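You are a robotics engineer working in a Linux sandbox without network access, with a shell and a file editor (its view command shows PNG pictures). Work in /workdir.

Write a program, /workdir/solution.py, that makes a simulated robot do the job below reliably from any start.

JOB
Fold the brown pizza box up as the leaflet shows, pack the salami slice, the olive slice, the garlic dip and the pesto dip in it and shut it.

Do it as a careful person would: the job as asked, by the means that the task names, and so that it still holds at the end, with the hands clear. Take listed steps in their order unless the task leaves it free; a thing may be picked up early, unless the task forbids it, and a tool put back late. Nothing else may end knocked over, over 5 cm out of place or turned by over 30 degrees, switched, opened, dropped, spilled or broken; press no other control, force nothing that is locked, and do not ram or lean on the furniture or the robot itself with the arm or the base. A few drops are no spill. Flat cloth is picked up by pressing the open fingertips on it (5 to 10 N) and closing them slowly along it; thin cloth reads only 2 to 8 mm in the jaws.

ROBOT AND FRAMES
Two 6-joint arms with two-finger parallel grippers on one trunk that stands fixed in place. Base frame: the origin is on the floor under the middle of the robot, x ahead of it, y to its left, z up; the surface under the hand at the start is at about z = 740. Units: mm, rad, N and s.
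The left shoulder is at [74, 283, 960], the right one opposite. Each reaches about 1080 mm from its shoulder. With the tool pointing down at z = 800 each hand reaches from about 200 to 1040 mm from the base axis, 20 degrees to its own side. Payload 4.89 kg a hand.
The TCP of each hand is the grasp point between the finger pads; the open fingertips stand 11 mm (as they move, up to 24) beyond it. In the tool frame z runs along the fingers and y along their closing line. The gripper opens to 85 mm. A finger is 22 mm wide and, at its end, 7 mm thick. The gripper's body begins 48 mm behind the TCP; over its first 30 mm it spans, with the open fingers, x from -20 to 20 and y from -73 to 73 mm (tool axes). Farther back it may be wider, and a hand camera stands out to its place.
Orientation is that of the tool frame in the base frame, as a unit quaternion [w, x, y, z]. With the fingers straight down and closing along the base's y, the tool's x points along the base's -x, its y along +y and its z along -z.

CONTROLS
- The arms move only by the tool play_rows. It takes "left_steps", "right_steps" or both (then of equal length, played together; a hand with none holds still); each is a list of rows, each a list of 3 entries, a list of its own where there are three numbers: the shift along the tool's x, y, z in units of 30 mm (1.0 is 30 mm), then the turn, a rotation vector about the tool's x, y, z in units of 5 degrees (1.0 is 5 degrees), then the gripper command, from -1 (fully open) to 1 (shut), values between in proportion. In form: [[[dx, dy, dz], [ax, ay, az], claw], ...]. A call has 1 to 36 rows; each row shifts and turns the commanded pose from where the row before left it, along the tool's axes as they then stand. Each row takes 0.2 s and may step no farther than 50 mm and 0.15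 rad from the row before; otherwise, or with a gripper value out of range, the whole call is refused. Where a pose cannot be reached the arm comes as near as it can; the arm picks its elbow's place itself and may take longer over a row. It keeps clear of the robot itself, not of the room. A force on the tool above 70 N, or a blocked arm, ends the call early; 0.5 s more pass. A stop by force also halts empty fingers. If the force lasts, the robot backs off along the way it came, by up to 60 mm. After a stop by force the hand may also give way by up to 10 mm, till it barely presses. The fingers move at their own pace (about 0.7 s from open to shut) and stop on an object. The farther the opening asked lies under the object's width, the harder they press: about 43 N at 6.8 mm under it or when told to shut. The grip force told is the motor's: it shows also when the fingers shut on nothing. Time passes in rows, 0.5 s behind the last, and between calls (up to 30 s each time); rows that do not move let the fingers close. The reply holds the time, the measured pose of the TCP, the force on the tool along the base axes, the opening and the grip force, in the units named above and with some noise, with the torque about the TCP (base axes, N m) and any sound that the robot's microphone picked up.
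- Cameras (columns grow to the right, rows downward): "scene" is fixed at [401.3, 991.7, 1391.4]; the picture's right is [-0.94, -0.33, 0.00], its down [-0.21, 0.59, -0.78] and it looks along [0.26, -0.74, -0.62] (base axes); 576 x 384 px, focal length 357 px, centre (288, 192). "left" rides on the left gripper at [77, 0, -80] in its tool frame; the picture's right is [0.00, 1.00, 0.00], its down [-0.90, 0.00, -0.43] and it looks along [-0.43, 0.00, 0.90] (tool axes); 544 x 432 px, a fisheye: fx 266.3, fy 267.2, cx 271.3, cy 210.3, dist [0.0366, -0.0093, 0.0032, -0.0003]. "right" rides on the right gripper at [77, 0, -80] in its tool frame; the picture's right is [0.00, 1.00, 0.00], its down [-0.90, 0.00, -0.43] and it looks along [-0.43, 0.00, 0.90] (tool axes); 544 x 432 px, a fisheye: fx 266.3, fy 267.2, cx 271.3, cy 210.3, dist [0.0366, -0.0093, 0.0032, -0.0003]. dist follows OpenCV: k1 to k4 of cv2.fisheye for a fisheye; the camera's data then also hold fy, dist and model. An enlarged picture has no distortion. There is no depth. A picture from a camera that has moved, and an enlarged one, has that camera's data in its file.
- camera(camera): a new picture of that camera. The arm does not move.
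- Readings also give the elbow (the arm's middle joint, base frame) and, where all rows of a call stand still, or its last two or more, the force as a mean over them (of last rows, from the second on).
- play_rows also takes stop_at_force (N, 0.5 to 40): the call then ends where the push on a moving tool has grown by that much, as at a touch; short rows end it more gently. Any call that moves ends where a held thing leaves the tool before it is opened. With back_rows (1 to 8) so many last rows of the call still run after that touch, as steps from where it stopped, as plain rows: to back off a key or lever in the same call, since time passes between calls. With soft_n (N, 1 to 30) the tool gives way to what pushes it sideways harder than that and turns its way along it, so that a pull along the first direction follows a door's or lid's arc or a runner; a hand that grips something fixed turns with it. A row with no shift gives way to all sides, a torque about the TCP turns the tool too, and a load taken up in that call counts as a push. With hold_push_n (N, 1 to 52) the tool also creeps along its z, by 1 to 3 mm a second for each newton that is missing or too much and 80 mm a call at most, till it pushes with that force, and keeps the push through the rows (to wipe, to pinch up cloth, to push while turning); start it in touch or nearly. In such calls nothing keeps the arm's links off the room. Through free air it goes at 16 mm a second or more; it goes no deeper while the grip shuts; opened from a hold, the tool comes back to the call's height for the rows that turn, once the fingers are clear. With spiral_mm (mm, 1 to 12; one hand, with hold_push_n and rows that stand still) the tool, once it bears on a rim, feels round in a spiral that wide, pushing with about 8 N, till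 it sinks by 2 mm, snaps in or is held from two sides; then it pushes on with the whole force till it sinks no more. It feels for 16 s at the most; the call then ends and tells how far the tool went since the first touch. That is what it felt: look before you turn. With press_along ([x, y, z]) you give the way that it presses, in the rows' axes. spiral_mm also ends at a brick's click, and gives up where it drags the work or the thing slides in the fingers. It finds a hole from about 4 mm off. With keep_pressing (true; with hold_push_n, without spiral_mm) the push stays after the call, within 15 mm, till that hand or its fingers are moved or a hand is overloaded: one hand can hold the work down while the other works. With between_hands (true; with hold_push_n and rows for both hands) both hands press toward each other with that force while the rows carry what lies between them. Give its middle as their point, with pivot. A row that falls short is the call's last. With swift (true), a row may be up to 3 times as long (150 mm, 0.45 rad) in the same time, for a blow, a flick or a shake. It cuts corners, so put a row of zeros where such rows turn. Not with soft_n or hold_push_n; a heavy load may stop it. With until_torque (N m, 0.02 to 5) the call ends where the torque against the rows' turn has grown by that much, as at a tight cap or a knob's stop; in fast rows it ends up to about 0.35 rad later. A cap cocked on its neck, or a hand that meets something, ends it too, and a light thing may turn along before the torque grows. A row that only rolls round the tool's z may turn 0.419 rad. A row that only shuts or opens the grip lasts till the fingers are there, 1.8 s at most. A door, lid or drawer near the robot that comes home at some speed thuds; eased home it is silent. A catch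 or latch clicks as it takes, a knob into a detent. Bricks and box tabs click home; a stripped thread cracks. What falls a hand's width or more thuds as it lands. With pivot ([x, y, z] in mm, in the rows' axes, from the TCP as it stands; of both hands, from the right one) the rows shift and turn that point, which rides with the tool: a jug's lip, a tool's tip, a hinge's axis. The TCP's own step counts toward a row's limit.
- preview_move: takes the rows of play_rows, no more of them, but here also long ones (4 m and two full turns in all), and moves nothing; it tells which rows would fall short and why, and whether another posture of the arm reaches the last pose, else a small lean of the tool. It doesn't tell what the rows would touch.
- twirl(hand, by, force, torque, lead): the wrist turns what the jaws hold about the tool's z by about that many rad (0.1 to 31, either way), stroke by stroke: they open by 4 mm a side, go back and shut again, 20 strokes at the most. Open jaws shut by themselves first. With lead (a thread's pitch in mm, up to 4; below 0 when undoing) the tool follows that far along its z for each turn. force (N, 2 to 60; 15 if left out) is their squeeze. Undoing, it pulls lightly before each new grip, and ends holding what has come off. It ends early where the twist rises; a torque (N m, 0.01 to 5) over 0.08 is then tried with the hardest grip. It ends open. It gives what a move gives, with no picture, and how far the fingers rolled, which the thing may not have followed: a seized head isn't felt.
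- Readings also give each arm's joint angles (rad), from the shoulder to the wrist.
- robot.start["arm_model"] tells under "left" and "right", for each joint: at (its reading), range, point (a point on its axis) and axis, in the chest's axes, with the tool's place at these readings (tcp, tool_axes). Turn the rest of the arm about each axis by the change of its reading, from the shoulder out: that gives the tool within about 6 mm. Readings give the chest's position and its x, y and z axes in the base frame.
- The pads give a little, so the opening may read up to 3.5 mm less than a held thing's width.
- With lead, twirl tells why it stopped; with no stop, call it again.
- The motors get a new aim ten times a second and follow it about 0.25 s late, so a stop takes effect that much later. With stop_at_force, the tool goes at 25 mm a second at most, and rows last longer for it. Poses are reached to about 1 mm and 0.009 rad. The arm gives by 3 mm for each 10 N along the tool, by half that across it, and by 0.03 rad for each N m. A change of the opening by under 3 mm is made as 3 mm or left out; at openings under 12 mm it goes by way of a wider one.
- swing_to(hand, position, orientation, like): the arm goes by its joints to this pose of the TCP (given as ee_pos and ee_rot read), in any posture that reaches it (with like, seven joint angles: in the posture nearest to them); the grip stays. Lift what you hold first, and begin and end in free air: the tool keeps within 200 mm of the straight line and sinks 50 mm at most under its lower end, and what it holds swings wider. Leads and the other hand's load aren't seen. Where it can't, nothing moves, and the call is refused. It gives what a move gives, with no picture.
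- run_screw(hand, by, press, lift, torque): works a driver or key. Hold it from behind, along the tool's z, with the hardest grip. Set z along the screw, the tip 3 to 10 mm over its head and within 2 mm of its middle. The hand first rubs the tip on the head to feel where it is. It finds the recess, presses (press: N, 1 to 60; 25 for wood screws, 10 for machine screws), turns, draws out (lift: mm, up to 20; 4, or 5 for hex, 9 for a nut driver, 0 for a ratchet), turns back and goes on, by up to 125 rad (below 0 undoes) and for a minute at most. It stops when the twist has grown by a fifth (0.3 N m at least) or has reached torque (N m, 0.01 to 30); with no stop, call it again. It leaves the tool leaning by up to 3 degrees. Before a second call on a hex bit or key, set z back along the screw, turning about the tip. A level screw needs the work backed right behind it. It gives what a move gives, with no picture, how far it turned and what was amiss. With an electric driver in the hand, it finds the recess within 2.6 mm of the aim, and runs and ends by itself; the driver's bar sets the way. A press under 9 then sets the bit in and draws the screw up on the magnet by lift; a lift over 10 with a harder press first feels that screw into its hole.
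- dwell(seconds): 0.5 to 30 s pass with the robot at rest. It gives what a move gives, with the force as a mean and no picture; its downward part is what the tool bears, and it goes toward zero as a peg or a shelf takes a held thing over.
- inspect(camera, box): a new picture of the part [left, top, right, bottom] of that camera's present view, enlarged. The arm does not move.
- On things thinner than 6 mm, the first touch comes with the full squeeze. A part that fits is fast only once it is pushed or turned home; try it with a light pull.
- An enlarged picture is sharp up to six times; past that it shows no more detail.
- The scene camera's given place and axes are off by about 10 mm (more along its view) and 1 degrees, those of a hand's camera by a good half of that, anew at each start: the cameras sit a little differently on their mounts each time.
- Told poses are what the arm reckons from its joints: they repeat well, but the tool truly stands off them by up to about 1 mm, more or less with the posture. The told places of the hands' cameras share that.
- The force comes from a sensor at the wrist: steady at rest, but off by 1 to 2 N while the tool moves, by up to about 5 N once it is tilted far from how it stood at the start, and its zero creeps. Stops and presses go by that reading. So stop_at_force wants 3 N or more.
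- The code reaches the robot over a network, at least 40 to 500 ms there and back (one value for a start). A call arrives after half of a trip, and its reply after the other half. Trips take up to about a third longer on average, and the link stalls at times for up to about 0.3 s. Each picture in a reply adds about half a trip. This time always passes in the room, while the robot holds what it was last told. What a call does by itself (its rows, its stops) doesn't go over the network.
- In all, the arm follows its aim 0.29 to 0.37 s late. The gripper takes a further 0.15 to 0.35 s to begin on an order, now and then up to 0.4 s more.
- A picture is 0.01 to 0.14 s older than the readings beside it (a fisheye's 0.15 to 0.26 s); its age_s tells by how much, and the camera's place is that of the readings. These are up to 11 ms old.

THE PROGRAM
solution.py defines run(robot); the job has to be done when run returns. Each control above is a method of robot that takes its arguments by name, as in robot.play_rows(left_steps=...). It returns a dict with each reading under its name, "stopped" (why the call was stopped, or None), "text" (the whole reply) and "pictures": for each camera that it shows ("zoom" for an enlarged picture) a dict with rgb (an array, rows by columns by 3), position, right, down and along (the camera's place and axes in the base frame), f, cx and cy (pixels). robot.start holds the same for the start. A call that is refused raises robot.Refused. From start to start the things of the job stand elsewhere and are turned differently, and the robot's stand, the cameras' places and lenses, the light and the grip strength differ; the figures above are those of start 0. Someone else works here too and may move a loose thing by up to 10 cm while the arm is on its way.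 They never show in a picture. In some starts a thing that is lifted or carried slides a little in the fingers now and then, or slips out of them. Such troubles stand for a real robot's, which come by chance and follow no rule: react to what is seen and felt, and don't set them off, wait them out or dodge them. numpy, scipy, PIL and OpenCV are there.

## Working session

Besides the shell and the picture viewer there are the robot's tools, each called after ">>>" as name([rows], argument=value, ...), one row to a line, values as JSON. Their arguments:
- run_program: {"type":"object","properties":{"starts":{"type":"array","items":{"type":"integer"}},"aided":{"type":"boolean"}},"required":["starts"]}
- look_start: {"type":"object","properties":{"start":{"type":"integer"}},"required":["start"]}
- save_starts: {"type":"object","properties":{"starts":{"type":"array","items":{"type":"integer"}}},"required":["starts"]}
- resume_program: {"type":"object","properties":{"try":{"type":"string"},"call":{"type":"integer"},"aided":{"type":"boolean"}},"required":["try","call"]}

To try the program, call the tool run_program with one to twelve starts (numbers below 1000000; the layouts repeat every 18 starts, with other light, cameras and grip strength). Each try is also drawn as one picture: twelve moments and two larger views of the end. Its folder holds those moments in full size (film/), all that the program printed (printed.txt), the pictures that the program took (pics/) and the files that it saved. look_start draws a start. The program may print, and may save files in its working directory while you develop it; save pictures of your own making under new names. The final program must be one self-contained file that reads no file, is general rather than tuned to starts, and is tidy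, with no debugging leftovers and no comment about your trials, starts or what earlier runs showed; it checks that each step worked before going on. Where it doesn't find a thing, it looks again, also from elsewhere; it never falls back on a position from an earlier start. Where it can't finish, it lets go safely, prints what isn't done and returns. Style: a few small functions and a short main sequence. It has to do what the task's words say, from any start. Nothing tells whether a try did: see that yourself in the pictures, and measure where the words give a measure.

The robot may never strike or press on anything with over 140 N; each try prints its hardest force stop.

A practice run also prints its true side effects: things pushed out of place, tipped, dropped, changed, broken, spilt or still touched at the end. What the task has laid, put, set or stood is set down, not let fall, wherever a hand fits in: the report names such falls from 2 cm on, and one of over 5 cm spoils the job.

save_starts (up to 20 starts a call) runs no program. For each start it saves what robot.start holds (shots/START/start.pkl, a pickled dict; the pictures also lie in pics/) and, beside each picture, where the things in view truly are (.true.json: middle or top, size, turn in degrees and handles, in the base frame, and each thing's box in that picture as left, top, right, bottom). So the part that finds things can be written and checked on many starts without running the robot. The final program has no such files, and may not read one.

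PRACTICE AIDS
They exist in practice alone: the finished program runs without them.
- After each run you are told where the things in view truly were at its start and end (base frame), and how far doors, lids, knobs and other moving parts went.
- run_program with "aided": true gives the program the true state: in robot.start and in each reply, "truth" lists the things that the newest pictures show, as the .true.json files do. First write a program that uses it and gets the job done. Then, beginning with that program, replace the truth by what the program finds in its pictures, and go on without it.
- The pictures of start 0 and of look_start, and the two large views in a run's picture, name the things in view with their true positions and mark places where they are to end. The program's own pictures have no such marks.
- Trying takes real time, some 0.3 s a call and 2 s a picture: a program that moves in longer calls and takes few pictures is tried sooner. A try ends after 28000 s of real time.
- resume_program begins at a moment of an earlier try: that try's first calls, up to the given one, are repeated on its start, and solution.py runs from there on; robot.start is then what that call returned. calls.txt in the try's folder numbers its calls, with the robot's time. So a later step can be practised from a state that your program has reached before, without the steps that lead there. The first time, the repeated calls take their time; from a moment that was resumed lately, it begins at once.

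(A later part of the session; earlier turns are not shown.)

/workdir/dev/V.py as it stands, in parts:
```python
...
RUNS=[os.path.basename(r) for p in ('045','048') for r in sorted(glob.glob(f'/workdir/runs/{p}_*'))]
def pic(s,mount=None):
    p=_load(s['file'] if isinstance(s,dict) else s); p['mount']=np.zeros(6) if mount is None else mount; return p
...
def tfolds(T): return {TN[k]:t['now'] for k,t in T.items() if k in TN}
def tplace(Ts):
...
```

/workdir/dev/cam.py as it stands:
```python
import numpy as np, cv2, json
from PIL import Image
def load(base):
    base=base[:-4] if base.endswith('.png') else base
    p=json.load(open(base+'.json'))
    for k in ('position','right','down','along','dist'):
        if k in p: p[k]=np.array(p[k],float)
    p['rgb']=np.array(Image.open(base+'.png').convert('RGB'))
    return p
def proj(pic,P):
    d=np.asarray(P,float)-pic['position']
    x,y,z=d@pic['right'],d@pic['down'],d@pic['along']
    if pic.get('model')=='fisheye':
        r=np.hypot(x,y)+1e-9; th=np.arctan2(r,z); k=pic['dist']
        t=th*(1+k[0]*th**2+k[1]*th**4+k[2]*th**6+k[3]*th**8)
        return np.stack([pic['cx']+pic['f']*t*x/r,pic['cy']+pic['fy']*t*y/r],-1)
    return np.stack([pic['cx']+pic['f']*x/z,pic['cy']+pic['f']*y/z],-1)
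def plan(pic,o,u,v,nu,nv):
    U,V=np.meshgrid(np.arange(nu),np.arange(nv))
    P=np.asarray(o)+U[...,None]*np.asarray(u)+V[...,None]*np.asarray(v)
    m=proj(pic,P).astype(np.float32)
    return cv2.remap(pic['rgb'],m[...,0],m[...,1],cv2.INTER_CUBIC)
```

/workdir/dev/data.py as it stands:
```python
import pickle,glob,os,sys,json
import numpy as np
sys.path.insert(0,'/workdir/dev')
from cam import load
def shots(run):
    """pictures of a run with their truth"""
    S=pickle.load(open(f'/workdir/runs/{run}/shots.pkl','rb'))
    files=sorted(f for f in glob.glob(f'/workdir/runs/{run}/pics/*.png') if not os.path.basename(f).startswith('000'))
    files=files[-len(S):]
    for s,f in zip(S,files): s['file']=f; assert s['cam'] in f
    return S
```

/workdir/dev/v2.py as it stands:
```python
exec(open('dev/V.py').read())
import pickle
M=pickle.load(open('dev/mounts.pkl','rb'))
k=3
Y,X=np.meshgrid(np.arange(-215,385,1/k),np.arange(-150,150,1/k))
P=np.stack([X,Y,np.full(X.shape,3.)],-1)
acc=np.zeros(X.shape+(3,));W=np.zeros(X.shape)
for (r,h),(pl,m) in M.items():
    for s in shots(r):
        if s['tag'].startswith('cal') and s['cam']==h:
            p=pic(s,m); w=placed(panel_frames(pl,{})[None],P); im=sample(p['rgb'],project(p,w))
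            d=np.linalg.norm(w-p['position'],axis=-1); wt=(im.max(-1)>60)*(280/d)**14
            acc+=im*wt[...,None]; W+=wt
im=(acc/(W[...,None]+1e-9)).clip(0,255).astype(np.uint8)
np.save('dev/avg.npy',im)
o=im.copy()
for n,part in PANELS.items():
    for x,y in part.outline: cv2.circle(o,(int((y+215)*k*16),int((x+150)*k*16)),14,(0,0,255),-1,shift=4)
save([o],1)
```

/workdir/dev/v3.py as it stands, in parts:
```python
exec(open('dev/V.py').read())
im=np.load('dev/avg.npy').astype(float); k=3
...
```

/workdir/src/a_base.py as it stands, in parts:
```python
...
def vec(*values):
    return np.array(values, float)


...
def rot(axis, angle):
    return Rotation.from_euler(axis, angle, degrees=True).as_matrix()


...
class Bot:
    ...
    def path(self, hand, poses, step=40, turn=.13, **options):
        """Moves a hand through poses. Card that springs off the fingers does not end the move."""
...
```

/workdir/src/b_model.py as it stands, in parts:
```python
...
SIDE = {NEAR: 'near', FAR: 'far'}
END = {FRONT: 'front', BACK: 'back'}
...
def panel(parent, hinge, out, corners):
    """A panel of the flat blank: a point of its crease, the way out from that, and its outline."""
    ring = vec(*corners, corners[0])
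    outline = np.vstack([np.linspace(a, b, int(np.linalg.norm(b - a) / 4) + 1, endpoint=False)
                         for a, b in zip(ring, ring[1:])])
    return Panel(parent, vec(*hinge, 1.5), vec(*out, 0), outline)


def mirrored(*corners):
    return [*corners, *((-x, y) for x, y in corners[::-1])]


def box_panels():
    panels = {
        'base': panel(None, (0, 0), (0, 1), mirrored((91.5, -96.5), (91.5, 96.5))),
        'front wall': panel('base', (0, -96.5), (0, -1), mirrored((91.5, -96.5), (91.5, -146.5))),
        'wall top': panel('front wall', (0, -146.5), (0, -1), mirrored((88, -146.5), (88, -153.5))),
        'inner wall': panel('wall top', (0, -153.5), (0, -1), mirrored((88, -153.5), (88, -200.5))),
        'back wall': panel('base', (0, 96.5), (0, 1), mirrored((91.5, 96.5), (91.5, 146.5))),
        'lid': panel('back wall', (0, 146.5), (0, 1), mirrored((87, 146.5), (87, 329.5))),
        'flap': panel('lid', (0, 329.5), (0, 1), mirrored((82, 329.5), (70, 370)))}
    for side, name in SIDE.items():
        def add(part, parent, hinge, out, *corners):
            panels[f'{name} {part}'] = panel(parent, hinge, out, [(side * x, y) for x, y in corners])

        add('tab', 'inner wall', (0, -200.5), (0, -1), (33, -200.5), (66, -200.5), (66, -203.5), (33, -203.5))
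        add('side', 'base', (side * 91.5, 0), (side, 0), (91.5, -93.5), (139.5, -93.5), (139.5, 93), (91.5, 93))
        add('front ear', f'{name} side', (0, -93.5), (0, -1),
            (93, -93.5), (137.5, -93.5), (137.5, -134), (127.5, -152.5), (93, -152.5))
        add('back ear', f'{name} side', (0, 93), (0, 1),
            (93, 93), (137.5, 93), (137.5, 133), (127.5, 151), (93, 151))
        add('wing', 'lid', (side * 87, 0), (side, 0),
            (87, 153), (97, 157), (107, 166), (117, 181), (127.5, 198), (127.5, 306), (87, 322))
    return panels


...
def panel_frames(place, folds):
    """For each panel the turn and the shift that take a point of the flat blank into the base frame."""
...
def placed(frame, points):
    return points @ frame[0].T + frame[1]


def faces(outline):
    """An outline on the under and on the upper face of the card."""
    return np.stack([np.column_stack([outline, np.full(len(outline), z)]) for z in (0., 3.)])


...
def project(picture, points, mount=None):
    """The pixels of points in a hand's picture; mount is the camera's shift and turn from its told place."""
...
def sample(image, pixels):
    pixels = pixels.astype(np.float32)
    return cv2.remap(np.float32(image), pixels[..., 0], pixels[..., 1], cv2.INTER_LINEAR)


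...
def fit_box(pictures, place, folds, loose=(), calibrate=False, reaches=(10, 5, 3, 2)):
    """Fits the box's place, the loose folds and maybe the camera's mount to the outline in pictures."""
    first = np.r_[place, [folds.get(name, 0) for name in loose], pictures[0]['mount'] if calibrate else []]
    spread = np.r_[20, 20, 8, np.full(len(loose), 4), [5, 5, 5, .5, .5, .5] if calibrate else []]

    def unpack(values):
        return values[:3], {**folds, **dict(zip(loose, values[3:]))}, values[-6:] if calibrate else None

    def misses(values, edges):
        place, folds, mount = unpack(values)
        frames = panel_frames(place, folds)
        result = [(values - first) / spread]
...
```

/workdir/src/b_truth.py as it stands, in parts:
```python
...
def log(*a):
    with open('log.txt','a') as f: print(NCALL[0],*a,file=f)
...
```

View /workdir/dev/m.png

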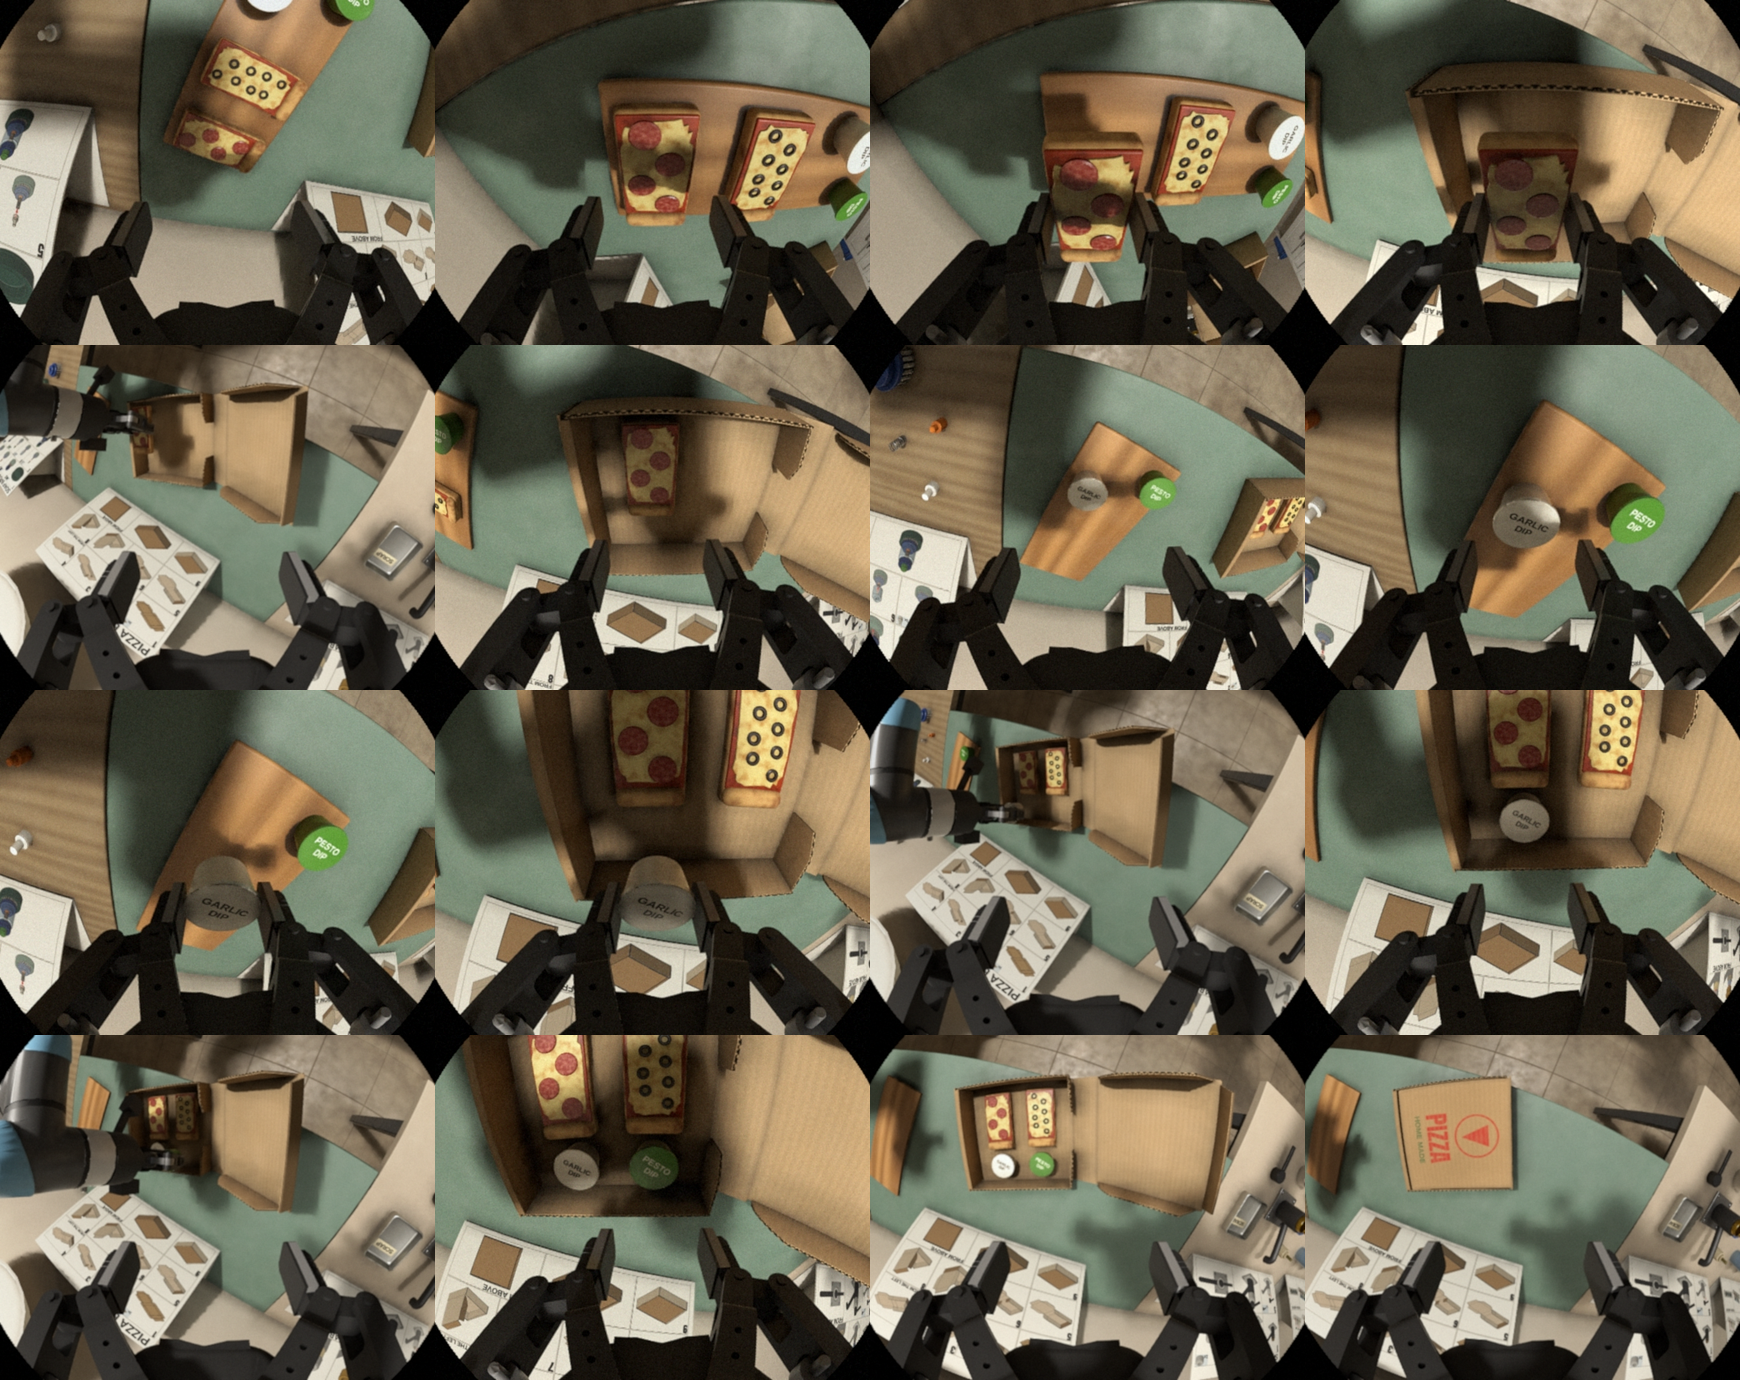

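```bash
cd /workdir; python - <<'E'
s=open('src/b_model.py').read()
s=s.replace("mirrored((91.5, -96.5), (91.5, -146.5))","mirrored((90, -96.5), (90, -146.5))")
s=s.replace("mirrored((88, -146.5), (88, -153.5))","mirrored((87.5, -146.5), (87.5, -153.5))")
s=s.replace("mirrored((88, -153.5), (88, -200.5))","mirrored((87.5, -153.5), (85, -200.5))")
s=s.replace("mirrored((91.5, 96.5), (91.5, 146.5))","mirrored((90, 96.5), (90, 146.5))")
s=s.replace("mirrored((82, 329.5), (70, 370))","mirrored((81, 329.5), (70, 369.5))")
s=s.replace("(87, 153), (97, 157), (107, 166), (117, 181), (127.5, 198), (127.5, 306), (87, 322))","(87, 153), (97, 157), (107, 165.5), (118, 181), (127.2, 198), (127.2, 305.5), (87, 321.5))")
s=s.replace("(137.5, -134), (127.5, -152.5), (93, -152.5)","(137.5, -133), (127.5, -153), (93, -153)").replace("(137.5, 133), (127.5, 151), (93, 151)","(137.5, 132), (127.5, 151), (93, 151)")
open('src/b_model.py','w').write(s)
E
cat > dev/v1.py <<'E'
exec(open('dev/V.py').read())
exec(open('src/b_model.py').read().replace('np.r_[20, 20, 8,','np.r_[20, 20, .003,'))
import pickle
out={}; E={h:[] for h in HANDS}
for r in RUNS:
    S=shots(r)
    for h in HANDS:
        c=[s for s in S if s['tag'].startswith('cal') and s['cam']==h]
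        if not c: continue
        tp=tplace([s['truth'] for s in S if s['tag'].startswith('cal')])
        pl,f,m,n,tot,res,edges=fit_box([pic(s) for s in c],tp,{},calibrate=True,reaches=(16,8,4,3,2))
        E[h].append([*(pl-tp),*m,n/tot,np.sqrt(np.mean(res[abs(res)<1]**2))])
        out[r,h]=pl,m
for h in HANDS: print(h,np.mean(E[h],0),np.std(E[h],0),sep='\n')
pickle.dump(out,open('dev/mounts.pkl','wb'))
E
python dev/v1.py
python - <<'E'
exec(open('/workdir/dev/V.py').read())
import collections
D=collections.defaultdict(lambda:collections.defaultdict(list))
for r in RUNS:
    if r in('048_start18','045_start0','045_start10','048_start6'): continue
    for s in shots(r):
        if s['tag'] in('side-1','side1','ear-1','ear1','seated','bear-1','bear1','raised','wing-1','wing1','flap','full','shut'):
            for k,v in tfolds(s['truth']).items(): D[s['tag']][k].append(v)
for t in D: print(t,' | '.join(f'{k} {np.median(v):.1f} [{min(v):.0f},{max(v):.0f}]' for k,v in D[t].items() if np.abs(v).max()>.7))
E
```

```text
left
[ 0.08 -0.86  0.    0.91 -1.84  4.18 -0.25  0.11  0.06  0.81  0.36]
[0.48 0.51 0.   3.09 3.02 5.27 0.42 0.3  0.3  0.06 0.04]
right
[ 0.16 -0.17 -0.   -0.2  -3.01  2.67 -0.4  -0.07 -0.    0.79  0.38]
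[0.64 0.7  0.   3.85 3.2  5.58 0.24 0.45 0.47 0.03 0.02]
side-1 near side 82.7 [82,83]
side1 near side 82.7 [82,83] | far side 81.7 [81,84] | far front ear -0.7 [-1,-0] | far back ear -0.7 [-1,-0]
ear-1 near side 82.5 [81,83] | far side 81.6 [81,84] | far back ear -0.7 [-1,-0] | near front ear 85.5 [84,89] | far front ear -0.7 [-1,-0]
ear1 near side 82.5 [81,83] | far side 79.1 [78,81] | far back ear -0.7 [-1,-0] | near front ear 85.5 [84,89] | far front ear 82.7 [82,84]
seated near side 89.2 [89,89] | far side 89.2 [89,89] | far back ear -0.6 [-1,-0] | inner wall 90.5 [90,91] | wall top 88.7 [88,89] | front wall 89.4 [89,89] | near front ear 89.6 [90,90] | far front ear 89.6 [90,90]
bear-1 inner wall 91.6 [91,92] | front wall 89.4 [89,89] | wall top 87.6 [87,88] | far front ear 89.6 [90,90] | near front ear 89.6 [90,90] | far side 89.1 [89,89] | near side 91.0 [90,92] | near back ear 86.2 [85,87] | far back ear -0.6 [-1,-0]
bear1 inner wall 91.6 [91,92] | front wall 89.4 [89,89] | wall top 87.6 [87,88] | far front ear 89.6 [90,90] | near front ear 89.6 [90,90] | far side 90.7 [89,92] | near side 91.0 [90,92] | far back ear 85.6 [84,86] | near back ear 86.2 [85,87]
raised inner wall 91.6 [91,92] | front wall 89.4 [89,89] | wall top 87.5 [87,88] | far front ear 89.6 [90,90] | near front ear 89.6 [90,90] | far side 90.4 [89,91] | near side 90.8 [90,91] | far back ear 86.4 [85,87] | near back ear 87.0 [86,87] | back wall 36.7 [36,37] | lid 0.8 [1,1]
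wing-1 inner wall 91.7 [91,92] | front wall 89.4 [89,89] | wall top 87.5 [87,88] | near front ear 89.6 [90,90] | far front ear 89.6 [90,90] | near side 90.7 [90,91] | far side 90.3 [89,91] | near back ear 86.8 [86,87] | far back ear 86.3 [85,87] | back wall 37.5 [36,38] | lid 0.8 [1,1]
wing1 inner wall 91.7 [91,92] | front wall 89.4 [89,89] | wall top 87.5 [87,88] | near front ear 89.6 [90,90] | far front ear 89.6 [90,90] | near side 90.5 [90,91] | far side 90.2 [89,91] | near back ear 86.8 [86,87] | far back ear 86.2 [85,87] | back wall 37.9 [37,38] | far wing 92.8 [93,93]
flap inner wall 91.7 [91,92] | front wall 89.4 [89,89] | wall top 87.5 [87,88] | near front ear 89.6 [90,90] | far front ear 89.6 [90,90] | near side 90.5 [90,91] | far side 90.1 [89,91] | near back ear 86.7 [86,87] | far back ear 86.2 [85,87] | back wall 37.9 [35,39] | flap 66.1 [66,66]
full flap 66.0 [65,66] | wall top 87.5 [87,88] | near front ear 89.6 [90,90] | far wing 93.7 [90,95] | front wall 89.4 [89,89] | inner wall 91.7 [91,92] | lid 0.7 [-1,4] | near wing 93.2 [86,94] | far front ear 89.6 [90,90] | far back ear 86.1 [86,86]
shut wall top 87.3 [86,89] | near front ear 89.6 [90,90] | front wall 89.4 [89,89] | flap 87.3 [66,88] | inner wall 91.9 [90,93] | far front ear 89.6 [90,90] | lid 92.3 [45,93] | back wall 87.4 [87,88] | far back ear 89.5 [89,90] | near wing 91.2 [89,92] | far wing 87.9 [88,88]
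```

```bash
cd /workdir; python dev/v2.py; cat > dev/v4.py <<'E'
exec(open('dev/V.py').read())
im=np.load('dev/avg.npy').astype(float).sum(-1); k=3
def dip(prof,ax,c):
    i=np.abs(ax-c)<12; p=np.log(prof[i]); a=ax[i]; o=np.abs(a-c)>7
    d=np.polyval(np.polyfit(a[o],p[o],2),a)-p; w=np.clip(d-d.max()*.4,0,None); return round((w*a).sum()/w.sum(),2),round(d.max(),3)
Y=np.arange(-215,385,1/k); X=np.arange(-150,150,1/k)
py=im[(X>-70)&(X<-10)].mean(0)
for c in (-150,96.5,146.5,329.5): print(c,dip(py,Y,c))
py=im[(X>-25)&(X<-5)].mean(0); print(-96.5,dip(py,Y,-96.5))
py=im[(X>-130)&(X<-105)].mean(0); print(dip(py,Y,-93.5),dip(py,Y,93))
px=im[:,(Y>0)&(Y<70)].mean(1); print(dip(px,X,-91.5),dip(px,X,91.5))
px=im[:,(Y>190)&(Y<290)].mean(1); print(dip(px,X,-87),dip(px,X,87))
import collections
D=collections.defaultdict(list)
for r in RUNS:
    S=[s for s in shots(r) if s['tag'].startswith('cal')]
    if not S: continue
    tp=tplace([s['truth'] for s in S]); T={}
    for s in S: T.update(s['truth'])
    for n,t in T.items():
        if 'pivot' in t: D[n].append(np.r_[rot('z',-tp[2])@(vec(*t['pivot'])-vec(*tp[:2],740)),rot('z',-tp[2])@(vec(*t['centre'])-vec(*tp[:2],740))])
for n in D: print(n,np.mean(D[n],0))
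E
python dev/v4.py
```

```text
-150 (np.float64(-150.77), np.float64(0.047))
96.5 (np.float64(97.4), np.float64(0.106))
146.5 (np.float64(146.91), np.float64(0.076))
329.5 (np.float64(327.28), np.float64(0.063))
-96.5 (np.float64(-96.68), np.float64(0.093))
(np.float64(-93.21), np.float64(0.076)) (np.float64(94.08), np.float64(0.086))
(np.float64(-90.45), np.float64(0.091)) (np.float64(89.42), np.float64(0.092))
(np.float64(-85.76), np.float64(0.092)) (np.float64(85.88), np.float64(0.107))
back wall [ -0.04  96.52   2.    -0.08 121.83   1.89]
inner wall [  -0.06 -153.49    2.     -0.07 -178.18    2.  ]
wall top [   0.03 -146.65    1.     -0.06 -150.18    2.  ]
left front ear [-117.21  -93.15    2.   -116.59 -122.62    2.  ]
front wall [   0.06  -96.65    2.      0.05 -121.75    1.95]
left back ear [-117.3    93.17    2.   -116.4   121.28    2.  ]
right back ear [117.23  93.18   2.   116.56 121.23   2.  ]
lid [ -0.02 146.52   1.    -0.06 238.31   1.  ]
left side [ -91.45    0.01    2.   -116.5    -0.03    2.  ]
right side [ 91.54   0.03   2.   116.65  -0.09   2.  ]
left lid wing [ -87.06  238.33    1.   -106.59  241.56    2.  ]
lid flap [  0.06 329.52   1.    -0.03 350.26   2.  ]
right front ear [ 117.16  -93.2     2.    116.42 -122.51    2.  ]
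```

```bash
cd /workdir; cat > dev/v5.py <<'E'
exec(open('dev/V.py').read())
import pickle
from scipy.sparse import lil_matrix
M=pickle.load(open('dev/mounts.pkl','rb'))
G=[]
for r in RUNS:
    if (r,'left') not in M: continue
    S=shots(r); cal=[s for s in S if s['tag'].startswith('cal')]
    tp1=tplace([s['truth'] for s in cal]); tp0=tplace([S[0]['truth']])
    views=[(s['cam'],1,pic(s,M[r,s['cam']][1])) for s in cal]
    views+=[('left',0,pic(S[0],M[r,'left'][1]))]
    st=f"/workdir/runs/{r}/pics/000_left.png"
    if not os.path.exists(st): st=f"/workdir/shots/{r.split('start')[1]}/pics/000_left.png"
    if os.path.exists(st): views+=[('left',0,pic(st,M[r,'left'][1]))]
    if S[1]['tag']=='survey': views+=[('right',0,pic(S[1],M[r,'right'][1]))]
    E=[]
    for h,w,p in views:
        pl,f,m,n,tot,res,edges=fit_box([p],(tp0,tp1)[w],{},reaches=(6,3,2))
        _,names,pts,goals,nr=edges[0]; k=np.abs(res)<1.2
        p={a:b for a,b in p.items() if a!='rgb'}
        E.append((HANDS.index(h),w,p,pts[k][::2],goals[k][::2],nr[k][::2]))
    G.append((tp0,tp1,[M[r,h][1] for h in HANDS],E)); print(r,[len(e[3]) for e in E])
pickle.dump(G,open('dev/glob.pkl','wb'))
E
python dev/v5.py | tail -4
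cat > dev/v6.py <<'E'
exec(open('dev/V.py').read())
import pickle
G=pickle.load(open('dev/glob.pkl','rb'))
NG=9 # f,cx,cy,k1,sx,sy,bias,z,oy
def res1(g,v,item):
    tp0,tp1,ms,E=item; out=[(v[0:3]-tp0)/[.8,.8,.15],(v[3:6]-tp1)/[.8,.8,.15],v[6:18]/np.tile([3.5,3.5,5.5,.4,.4,.4],2)]
    for h,w,p,pts,goals,nr in E:
        q=dict(p); q['f']=p['f']*(1+g[0]/100); q['fy']=p['fy']*(1+g[0]/100); q['cx']=p['cx']+g[1]; q['cy']=p['cy']+g[2]; q['dist']=p['dist']+[g[3]/100,0,0,0]
        P=pts*[1+g[4]/100,1+g[5]/100,1]+[0,g[8],g[7]]
        pl=v[3*w:3*w+3]
        out.append((((project(q,P@rot('z',pl[2]).T+vec(*pl[:2],740),v[6+6*h:12+6*h])-goals)*nr).sum(1)+g[6])/1.2)
    return np.concatenate(out)
def solve(free):
    g=np.zeros(NG); V=[np.r_[i[0],i[1],i[2][0],i[2][1]] for i in G]
    for it in range(3):
        H=np.zeros((len(free),)*2); b=np.zeros(len(free)); st=[]; cost=0;n=0
        for v,item in zip(V,G):
            r=res1(g,v,item); cost+=r@r; n+=len(r)
            Jv=np.array([(res1(g,v+1e-3*e,item)-r)/1e-3 for e in np.eye(18)]).T
            Jg=np.array([(res1(g+1e-3*np.eye(NG)[k],v,item)-r)/1e-3 for k in free]).reshape(len(free),len(r)).T
            A=np.linalg.inv(Jv.T@Jv); B=Jv.T@Jg
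            H+=Jg.T@Jg-B.T@A@B; b+=Jg.T@r-B.T@A@Jv.T@r; st.append((A,B,Jv.T@r))
        d=-np.linalg.solve(H,b) if free else np.zeros(0); g[free]+=d
        for v,(A,B,c) in zip(V,st): v-=A@(c+B@d)
    V=np.array(V)
    print(free,'cost %.0f'%cost,n,g[free],'+-',np.sqrt(np.diag(np.linalg.inv(H))) if free else '','\n   mount mean',V[:,6:].reshape(-1,6).mean(0),'sd',V[:,6:].reshape(-1,6).std(0),'dplace',(V[:,3:6]-[i[1] for i in G]).mean(0),(V[:,3:6]-[i[1] for i in G]).std(0))
for f in ([],[0],[4,5,8],[4,5,8,6],[0,4,5,8],[0,1,2,3,4,5,6,7,8]): solve(f)
E
python dev/v6.py
```

```text
048_start4 [158, 236, 160, 109, 225, 223, 262, 265, 207]
048_start5 [161, 244, 168, 106, 224, 219, 258, 203, 195]
048_start7 [163, 229, 173, 103, 237, 216, 267, 184, 209]
048_start9 [156, 226, 173, 106, 235, 215, 258, 252, 207]
[] cost 6642 32104 [] +-  
   mount mean [ 0.52 -2.03  3.24 -0.27 -0.    0.06] sd [3.44 3.12 5.49 0.34 0.39 0.38] dplace [ 0.07 -0.47 -0.03] [0.45 0.45 0.15]
[0] cost 6568 32104 [-0.37] +- [0.04] 
   mount mean [ 0.79 -1.73  4.65 -0.22 -0.05  0.05] sd [3.39 3.07 5.48 0.34 0.39 0.38] dplace [ 0.07 -0.43 -0.03] [0.45 0.45 0.15]
[4, 5, 8] cost 3911 32104 [ 1.23  0.27 -0.55] +- [0.03 0.02 0.13] 
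   mount mean [ 0.87 -0.83  0.24 -0.15 -0.06 -0.  ] sd [3.49 3.1  5.54 0.33 0.38 0.37] dplace [0.06 0.04 0.01] [0.44 0.46 0.14]
[4, 5, 8, 6] cost 3910 32104 [ 1.19  0.25 -0.54  0.04] +- [0.04 0.02 0.13 0.03] 
   mount mean [ 0.85 -0.88  0.24 -0.15 -0.05 -0.  ] sd [3.49 3.11 5.54 0.33 0.38 0.37] dplace [0.06 0.04 0.01] [0.44 0.46 0.14]
[0, 4, 5, 8] cost 3880 32104 [ 0.25  1.27  0.28 -0.57] +- [0.05 0.03 0.02 0.13] 
   mount mean [ 0.7  -1.   -0.85 -0.18 -0.03  0.  ] sd [3.53 3.13 5.55 0.33 0.37 0.37] dplace [0.06 0.03 0.01] [0.44 0.46 0.14]
[0, 1, 2, 3, 4, 5, 6, 7, 8] cost 3833 32104 [ 0.67 -0.03 -0.55 -0.35  1.28  0.29 -0.03 -0.36 -0.6 ] +- [0.08 0.2  0.17 0.05 0.05 0.02 0.03 0.81 0.13] 
   mount mean [ 0.87 -1.72 -1.53 -0.16 -0.06 -0.01] sd [3.48 3.11 5.57 0.33 0.38 0.38] dplace [0.04 0.07 0.01] [0.44 0.46 0.14]
```

```bash
cd /workdir; python - <<'E'
s=open('src/b_model.py').read()
a=s.index("    panels = {\n"); b=s.index("    return panels")
s=s[:a]+'''    panels = {
        'base': panel(None, (0, 0), (0, 1), mirrored((91.5, -96.5), (91.5, 96.5))),
        'front wall': panel('base', (0, -96.5), (0, -1), mirrored((91, -96.5), (91, -146.5))),
        'wall top': panel('front wall', (0, -146.5), (0, -1), mirrored((88.5, -146.5), (88.5, -153.5))),
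        'inner wall': panel('wall top', (0, -153.5), (0, -1), mirrored((88.5, -153.5), (86, -201.5))),
        'back wall': panel('base', (0, 96.5), (0, 1), mirrored((91, 96.5), (91, 146.5))),
        'lid': panel('back wall', (0, 146.5), (0, 1), mirrored((88, 146.5), (88, 329.5))),
        'flap': panel('lid', (0, 329.5), (0, 1), mirrored((82, 329.5), (71, 370)))}
    for side, name in SIDE.items():
        def add(part, parent, hinge, out, *corners):
            panels[f'{name} {part}'] = panel(parent, hinge, out, [(side * x, y) for x, y in corners])

        add('tab', 'inner wall', (0, -201.5), (0, -1), (33.5, -201.5), (66.5, -201.5), (66.5, -204.5), (33.5, -204.5))
        add('side', 'base', (side * 91.5, 0), (side, 0), (91.5, -93.2), (141.2, -93.2), (141.2, 93.2), (91.5, 93.2))
        for end, tip in (FRONT, 154), (BACK, 151):
            corners = (94.3, 93.2), (139.3, 93.2), (139.3, tip - 19.5), (129, tip), (94.3, tip)
            add(f'{END[end]} ear', f'{name} side', (0, end * 93.2), (0, end), *((x, end * y) for x, y in corners))
        add('wing', 'lid', (side * 87, 0), (side, 0),
            (87, 152.5), (98, 157), (108.5, 165.5), (119.5, 181), (128.8, 198), (128.8, 305.8), (87, 322.3))
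'''+s[b:]
open('src/b_model.py','w').write(s)
E
python dev/v1.py
cat > dev/v7.py <<'E'
exec(open('dev/V.py').read())
import pickle,collections
M=pickle.load(open('dev/mounts.pkl','rb'))
rng=np.random.default_rng(0)
STEP={'side-1':{'near side':82.5},'side1':{'far side':81.5},'ear-1':{'near front ear':85.5},'ear1':{'far front ear':83,'far side':79},
 'seated':{'near side':89.2,'far side':89.2,'front wall':89.4,'wall top':88,'inner wall':91,'near front ear':89.6,'far front ear':89.6},
 'bear-1':{'near back ear':86,'near side':90.7},'bear1':{'far back ear':86,'far side':90.4},'raised':{'back wall':37.3,'lid':.8},'wing-1':{'near wing':93},'wing1':{'far wing':93},'flap':{'flap':66},
 'shut':{'back wall':87.4,'lid':92.3,'flap':87.3,'near wing':91,'far wing':88,'near back ear':89.5,'far back ear':89.5}}
def cases():
  for r in RUNS:
    if (r,'left') not in M: continue
    folds={}; last=''
    for i,s in enumerate(shots(r)):
        tag=s['tag']; before=dict(folds); folds.update(STEP.get(tag,{}))
        if tag.startswith('cal'): last='cal'
        if not last or tag.startswith('cal') or tag not in ('','full',*STEP): continue
        tf=tfolds(s['truth']); bad=any(abs(tf[k]-folds.get(k,0))>9 for k in tf)
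        name=tag or last+'+'; last=name
        yield r,i,s,name,before,dict(folds),tf,bad
if __name__=='__main__':
  D=collections.defaultdict(list)
  for r,i,s,name,before,folds,tf,bad in cases():
    tp=tplace(s['truth'])
    if tp is None or bad: continue
    loose=[k for k in folds if k in('back wall','lid','near wing','far wing') or 'side' in k and 'front wall' not in folds]
    pl,f,m,n,tot,res,edges=fit_box([pic(s,M[r,s['cam']][1])],tp+rng.normal(0,1,3)*[3,3,.7],folds,loose)
    D[name,s['cam']].append([*(pl-tp),n/tot,n,np.sqrt(np.mean(res[abs(res)<1]**2))])
    if np.abs(pl-tp).max()>2.2: print(r,i,name,pl-tp,n,tot)
  for k,v in D.items(): v=np.array(v); print(k,len(v),'mean',v.mean(0),'sd',v[:,:3].std(0),'min',v[:,3:5].min(0))
E
python dev/v7.py
```

```text
left
[ 0.02  0.    0.    2.03 -0.49  0.97 -0.11 -0.05 -0.01  0.89  0.34]
[0.48 0.51 0.   3.12 2.97 5.32 0.44 0.3  0.29 0.06 0.02]
right
[ 0.14 -0.05 -0.   -0.   -0.9  -0.62 -0.14 -0.1  -0.01  0.87  0.34]
[0.64 0.71 0.   3.83 3.12 5.7  0.24 0.4  0.47 0.03 0.03]
048_start16 23 wing-1 [0.95 2.31 0.1 ] 410 520
048_start16 24 wing1 [0.67 2.47 0.08] 365 499
048_start28 15 ear1 [-2.16 -2.62  0.25] 281 407
048_start5 25 flap [ 1.14 -2.63 -0.12] 342 455
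048_start7 25 flap [ 0.06 -2.47  0.1 ] 330 451
048_start9 16 ear1 [-0.65 -2.72 -0.11] 327 441
('cal+', 'left') 19 mean [  0.29   0.19   0.1    0.83 471.16   0.34] sd [0.6  0.63 0.13] min [  0.5 279. ]
('side-1', 'left') 19 mean [  0.07   0.41   0.06   0.86 415.26   0.32] sd [0.67 0.62 0.14] min [  0.83 403.  ]
('side1', 'left') 19 mean [ -0.02   0.48   0.03   0.84 399.     0.36] sd [0.72 0.63 0.15] min [  0.72 342.  ]
('side1+', 'right') 19 mean [  0.43  -0.22  -0.02   0.8  317.95   0.38] sd [0.83 0.72 0.11] min [  0.75 288.  ]
('ear-1', 'right') 19 mean [  0.6   -0.5   -0.02   0.77 326.16   0.38] sd [0.84 0.7  0.11] min [  0.72 289.  ]
('ear1', 'right') 19 mean [ -0.2   -0.88   0.04   0.74 315.68   0.37] sd [0.97 0.91 0.12] min [  0.69 281.  ]
('seated', 'right') 17 mean [ -0.24  -0.02  -0.16   0.66 202.35   0.41] sd [0.86 0.84 0.15] min [  0.61 186.  ]
('seated+', 'left') 17 mean [  0.34   0.57   0.09   0.89 407.24   0.42] sd [0.59 0.74 0.14] min [  0.81 368.  ]
('seated++', 'left') 17 mean [ -0.24   0.43   0.1    0.86 395.     0.4 ] sd [0.68 0.67 0.15] min [  0.7 319. ]
('seated+++', 'left') 17 mean [  0.32   0.24   0.07   0.77 354.82   0.42] sd [0.44 0.57 0.14] min [  0.68 309.  ]
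('bear-1', 'left') 17 mean [  0.22   0.47   0.08   0.77 376.     0.41] sd [0.52 0.59 0.1 ] min [  0.67 327.  ]
('bear1', 'left') 17 mean [  0.01   0.35   0.1    0.75 371.18   0.43] sd [0.79 0.62 0.13] min [  0.43 216.  ]
('raised', 'left') 19 mean [  0.18   0.71   0.08   0.79 414.05   0.43] sd [0.75 0.78 0.15] min [  0.68 357.  ]
('wing-1', 'left') 17 mean [ -0.32   0.75   0.01   0.75 387.12   0.42] sd [0.56 1.   0.11] min [  0.66 341.  ]
('wing1', 'left') 17 mean [ -0.11   1.03   0.04   0.72 359.53   0.41] sd [0.85 0.67 0.15] min [  0.64 313.  ]
('flap', 'left') 17 mean [  0.25  -0.89   0.04   0.73 328.71   0.4 ] sd [0.69 0.99 0.11] min [  0.67 301.  ]
('shut', 'left') 13 mean [  0.24   0.29   0.03   0.91 289.62   0.31] sd [0.9  0.62 0.13] min [  0.81 258.  ]
```

```bash
cd /workdir; cat > dev/v8.py <<'E'
src=open('dev/v7.py').read(); exec(src[:src.index("if __name__")])
def fold_scores(picture,place,folds,name,angles):
    grey=np.log(cv2.GaussianBlur(np.float32(picture['rgb']),(0,0),.6)+25)
    g=np.sqrt((cv2.Sobel(grey,-1,1,0)**2+cv2.Sobel(grey,-1,0,1)**2).sum(-1))/8
    part=PANELS[name]; d=(part.outline-part.hinge[:2])@part.out[:2]
    pts=faces(part.outline[d>.6*d.max()])
    return np.array([np.sqrt(sample(g,project(picture,placed(panel_frames(place,{**folds,name:a})[name],pts))).max(0)).mean() for a in angles])
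WHAT={'side-1':'near side','side1':'far side','ear-1':'near front ear','ear1':'far front ear','bear-1':'near back ear','bear1':'far back ear','wing-1':'near wing','wing1':'far wing','flap':'flap'}
A=np.arange(0,121,3)
D=collections.defaultdict(list); prev=None; curves={}
for r,i,s,name,before,folds,tf,bad in cases():
    tp=tplace(s['truth'])
    if tp is None or bad: prev=None; continue
    loose=[k for k in folds if k in('back wall','lid','near wing','far wing') or 'side' in k and 'front wall' not in folds]
    p=pic(s,M[r,s['cam']][1])
    pl,f,*_=fit_box([p],tp,folds,loose,reaches=(5,2))
    if name in WHAT:
        k=WHAT[name]; sc=fold_scores(p,pl,f,k,A); D[name,'after'].append((A[sc.argmax()],sc.max()/sc[np.abs(A-A[sc.argmax()])>20].max()))
        curves.setdefault((name,'after'),[]).append(sc)
        if prev and prev[0]==r and prev[1]==s['cam']:
            sc=fold_scores(*prev[2:],k,A); D[name,'before'].append((A[sc.argmax()],sc.max()/sc[np.abs(A-A[sc.argmax()])>20].max()))
            curves.setdefault((name,'before'),[]).append(sc)
    prev=r,s['cam'],p,pl,f
for k,v in D.items(): v=np.array(v); print(k,v[:,0].astype(int),'ratio min %.2f med %.2f'%(v[:,1].min(),np.median(v[:,1])))
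E
python dev/v8.py
```

```text
('side-1', 'after') [102  99  99  99 102 102 102  99  99  99 102 102 102  99  99  99 102  99 102] ratio min 1.11 med 1.27
('side-1', 'before') [24 27 27 27  3 24 24  3 27 27 24 24 24 27 27 27 21  3 24] ratio min 1.00 med 1.01
('side1', 'after') [ 78 117 120  78  81 120 120  81 117 117  81 117  81  78  81  78 120 117  81] ratio min 1.01 med 1.07
('side1', 'before') [ 3  0 69  0  0  0  0  0  0 69  0  0  0  0  0  0  0  0  0] ratio min 1.00 med 1.06
('ear-1', 'after') [87 84 90 90 84 87 90 87 81 84 84 84 84 87 87 81 81 87 87] ratio min 1.94 med 2.17
('ear-1', 'before') [0 0 0 0 0 0 0 0 0 0 0 0 0 0 0 0 0 0 0] ratio min 1.53 med 1.64
('ear1', 'after') [84 90 84 84 84 87 84 84 84 81 84 84 84 84 84 84 87 84 84] ratio min 1.60 med 2.02
('ear1', 'before') [93 93 87 87 93 90 90 90 87 87 87  0 87 90 90 87 87 90 90] ratio min 1.02 med 1.22
('bear-1', 'after') [84 87 75 84 87 87 84 81 81 84 87 84 84 84 81 87 87] ratio min 1.62 med 2.26
('bear-1', 'before') [0 0 0 0 0 0 0 0 0 0 0 0 0 0 0 0 0] ratio min 1.53 med 1.69
('bear1', 'after') [87 87 87 87 87 87 84 87 84 87 87 87 87 87 87 87 87] ratio min 1.92 med 2.13
('bear1', 'before') [3 0 3 0 0 0 0 3 0 3 0 0 0 3 3 0 3] ratio min 1.44 med 1.67
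('wing-1', 'after') [117   0 117  96  96  96  96 111  99  96  96 102  99 117 117 117 114] ratio min 1.05 med 1.20
('wing-1', 'before') [0 3 3 3 3 0 3 0 0 0 0 3 3 0 3 3 0] ratio min 1.08 med 1.17
('wing1', 'after') [87 93 93 90 90 90 96 90 90 90 90 96 90 90 90 93 90] ratio min 1.01 med 1.08
('wing1', 'before') [0 0 0 0 0 0 0 0 0 0 0 0 0 0 0 0 0] ratio min 1.18 med 1.22
('flap', 'after') [90 90 87 90 90 90 90 90 90 90 87 87 84 90 84 90 87] ratio min 1.07 med 1.13
('flap', 'before') [ 3  0 15  6  9  6  3  0  3  6 12  3  3  3  6  0  9] ratio min 1.13 med 1.29
```

```bash
cd /workdir; grep -v NOTE runs/048_start5/log.txt | sed -n '/T side-1/,/T ear-1/p' | cut -c1-150; for r in runs/048_start{2,5,7,9,11,13,16,28,35}; do grep -A1 ' dwell' $r/log.txt | grep -v '^--' | awk '/dwell/{l=$3" "$4" "$5; r=$6" "$7" "$8; n++; printf "%s ", (n==3||n==4)?r:l} END{print ""}'; done
```

```text
51 T side-1 LS=83
51    at (760.8 139.4 -1.2)
52 fold_side l (102.8 14.8 21.1) d (-0.1 -0.2 0.4) F (0.2 0.0 -0.1) op 85.3 | (-5.9 -3.5 46.6) 
53 fold_side l (102.4 15.2 14.4) d (0.0 0.0 0.0) F (0.4 0.3 0.3) op 85.3 | (-5.5 -3.6 46.3) TOUCH
54 fold_side l (21.4 14.9 43.3) d (5.1 -0.1 7.8) F (11.8 -1.2 11.6) op 85.6 | (-13.4 -5.0 46.9) 
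55 dwell (10.9 -0.7 10.5) (-13.6 -4.2 47.1)
56 fold_side l (65.1 15.2 112.4) d (1.2 0.2 0.1) F (0.5 -0.6 -0.3) op 85.3 | (-6.4 -2.9 46.3) 
57 look l (11.1 150.0 220.1) d (1.1 -0.0 0.1) F (-0.1 -0.6 0.0) op 85.3 | (-5.9 -3.2 46.2) 
58 T side1 LS=83 RS=82
58    at (760.6 139.8 -0.9)
59 park l (12.4 149.4 260.8) d (0.3 -0.1 0.7) F (-0.1 -0.0 -0.6) op 85.3 | (-6.3 -2.7 46.3) 
60 park l (12.7 148.9 260.2) d (0.3 -0.5 -0.6) F (0.1 0.5 -0.3) op 85.3 | (-6.3 -2.7 46.4) 
61 park l (-80.5 230.4 200.1) d (-0.5 0.4 0.1) F (0.2 0.1 -0.3) op 85.3 | (-5.4 -3.7 46.5) 
62 park r (-2.9 -44.4 39.6) d (0.0 0.0 0.0) F (-0.8 0.4 -2.0) op 29.7 | (-0.4 -0.2 -0.3) stopped in row 1 (right hand): the held thing left the tool; 
63 park r (-0.8 -45.2 67.7) d (-0.4 -0.3 0.4) F (-1.3 0.1 -1.1) op 29.7 | (0.1 0.6 -0.4) 
64 park r (-0.7 -44.9 169.6) d (0.1 0.3 -0.4) F (-0.7 -0.0 -1.4) op 29.7 | (-0.3 0.3 -0.3) 
65 park r (-79.6 -229.6 199.8) d (0.4 0.4 -0.2) F (-0.9 0.1 -1.7) op 29.7 | (0.1 0.0 -0.1) 
66 hold l (-1.4 57.7 33.0) d (-1.4 -1.3 1.8) F (0.5 1.1 -0.5) op 50.0 | (-1.6 0.1 -2.2) 
67 hold l (-1.5 57.8 27.1) d (0.0 0.0 0.0) F (0.8 0.5 -0.1) op 50.0 | (-1.6 -0.2 -1.6) TOUCH
68 hold l (-0.1 57.8 25.5) d (1.4 0.0 -1.6) F (-5.0 -2.7 42.9) op 53.7 | (-1.3 -0.2 -1.6) 
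69 look r (11.0 -140.6 200.4) d (1.0 -0.6 0.4) F (-1.6 -0.5 1.2) op 85.3 | (-5.3 -1.3 44.0) 
70 T  LS=83 RS=82
70    at (760.6 139.8 -0.9)
71 fold_ear r (-121.8 -126.7 98.8) d (-0.3 0.1 -0.7) F (-0.4 -0.5 0.4) op 0.0 | (-5.4 -1.1 44.5) 
72 fold_ear r (-54.4 -68.9 34.9) d (0.8 0.2 0.4) F (-0.6 -0.7 2.4) op 0.0 | (-4.6 -0.4 44.1) 
73 dwell (-4.3 -2.3 44.4) (-0.0 0.8 2.6)
74 fold_ear r (-63.1 -125.8 104.5) d (-0.4 -0.2 0.0) F (-0.8 -0.3 0.5) op 0.0 | (-3.9 -1.7 43.8) 
75 look r (9.7 -140.7 200.8) d (-0.3 -0.7 0.8) F (-0.7 -0.1 0.3) op 85.3 | (-3.9 -2.3 44.5) 
76 T ear-1 LFE=84 LS=82 RS=82
(-10.4 1.8 11.7) (9.2 -1.1 11.4) (0.3 -1.1 1.2) (-0.3 1.3 -1.1) (0.2 0.4 0.4) (-0.1 1.7 0.3) (-0.1 0.9 0.1) (0.8 -0.8 3.9) (-0.8 -0.1 0.8) (0.9 -0.1 1.2) (1.5 0.2 8.3) (-0.1 -2.7 -5.3) (0.7 0.2 2.9) 
(-13.4 0.7 13.1) (10.9 -0.7 10.5) (-0.0 0.8 2.6) (-2.2 -0.7 -2.3) (1.3 0.3 -0.1) (-0.3 0.4 -0.3) (0.8 0.2 0.2) (1.7 1.1 0.7) (-1.1 1.4 2.7) (0.3 1.8 1.0) (3.4 2.3 0.1) (-1.5 -1.5 2.3) (0.9 1.4 -0.1) 
(-11.3 1.3 13.0) (9.0 0.2 11.4) (2.1 1.7 2.9) (0.4 0.0 1.4) (0.3 0.9 -0.5) (-1.4 -0.1 0.2) (0.1 0.8 -0.1) (0.6 -2.1 0.8) (1.4 -2.1 4.9) (-0.1 -2.3 2.4) (1.3 -1.7 2.5) (-2.2 -2.1 -5.0) (0.9 -2.5 2.3) 
(-12.4 1.2 12.6) (9.6 -0.3 10.9) (0.6 0.4 2.2) (0.1 0.7 -0.9) (1.3 0.5 0.0) (-0.6 0.7 -0.2) (0.1 0.9 0.0) (3.3 1.4 1.3) (-1.2 -0.5 2.4) (1.3 -0.9 0.4) (3.8 1.3 0.1) (-6.2 -6.5 -0.3) (1.4 1.2 0.5) 
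(-11.7 -0.1 13.5) (4.2 1.1 5.8) (0.3 0.1 0.2) (1.5 -1.2 0.3) (0.4 0.5 -0.5) (-0.5 0.5 0.0) (-0.3 0.5 0.7) (-0.2 -1.2 -0.7) (-0.2 -2.2 0.5) (0.9 0.2 1.2) (0.5 -1.3 0.9) (0.1 -2.2 -1.6) (0.7 -1.1 -0.1) 
(-12.5 -0.5 14.7) (10.1 -1.0 11.3) (0.7 0.4 0.4) (0.7 -1.8 0.0) (1.3 0.1 0.7) (0.2 0.0 0.6) (1.3 0.8 0.2) (0.3 -0.6 1.0) (0.5 0.5 3.0) (1.5 -0.2 1.1) (0.7 -0.7 1.1) (3.4 1.3 0.0) (0.1 -0.9 1.0) 
(-11.4 -0.3 12.7) (9.2 -0.5 11.8) (1.3 0.4 1.4) (-1.1 -1.0 -0.1) (0.4 -0.0 0.4) (-0.3 0.1 0.3) (0.1 0.5 0.3) (-0.2 -0.8 0.5) (-0.6 -0.2 2.1) (0.9 0.4 1.3) (-0.2 -0.0 1.3) (1.4 -1.0 1.7) (-0.4 -0.7 1.5) 
(-14.6 0.9 15.6) (9.8 0.3 11.9) (0.7 -0.7 2.0) (-0.4 -0.2 0.9) (1.1 0.8 0.0) (-0.4 0.8 0.5) (0.6 0.9 -0.1) (0.7 1.2 0.6) (-0.7 1.1 1.4) (0.0 2.3 2.3) (3.0 3.3 1.0) (2.8 -0.4 -1.2) (-0.1 1.3 0.7) 
(-11.5 -0.8 13.3) (8.2 -0.6 10.9) (0.6 -0.4 1.8) (-2.0 -0.1 0.0) (0.4 0.5 0.2) (-0.3 0.6 0.0) (-0.1 0.1 0.4) (-0.8 -0.9 0.0) (2.5 -1.0 -0.1) (2.8 0.0 1.1) (-2.0 -0.9 -0.8) (2.5 -6.1 -3.0) (0.7 -0.3 0.0) 
```

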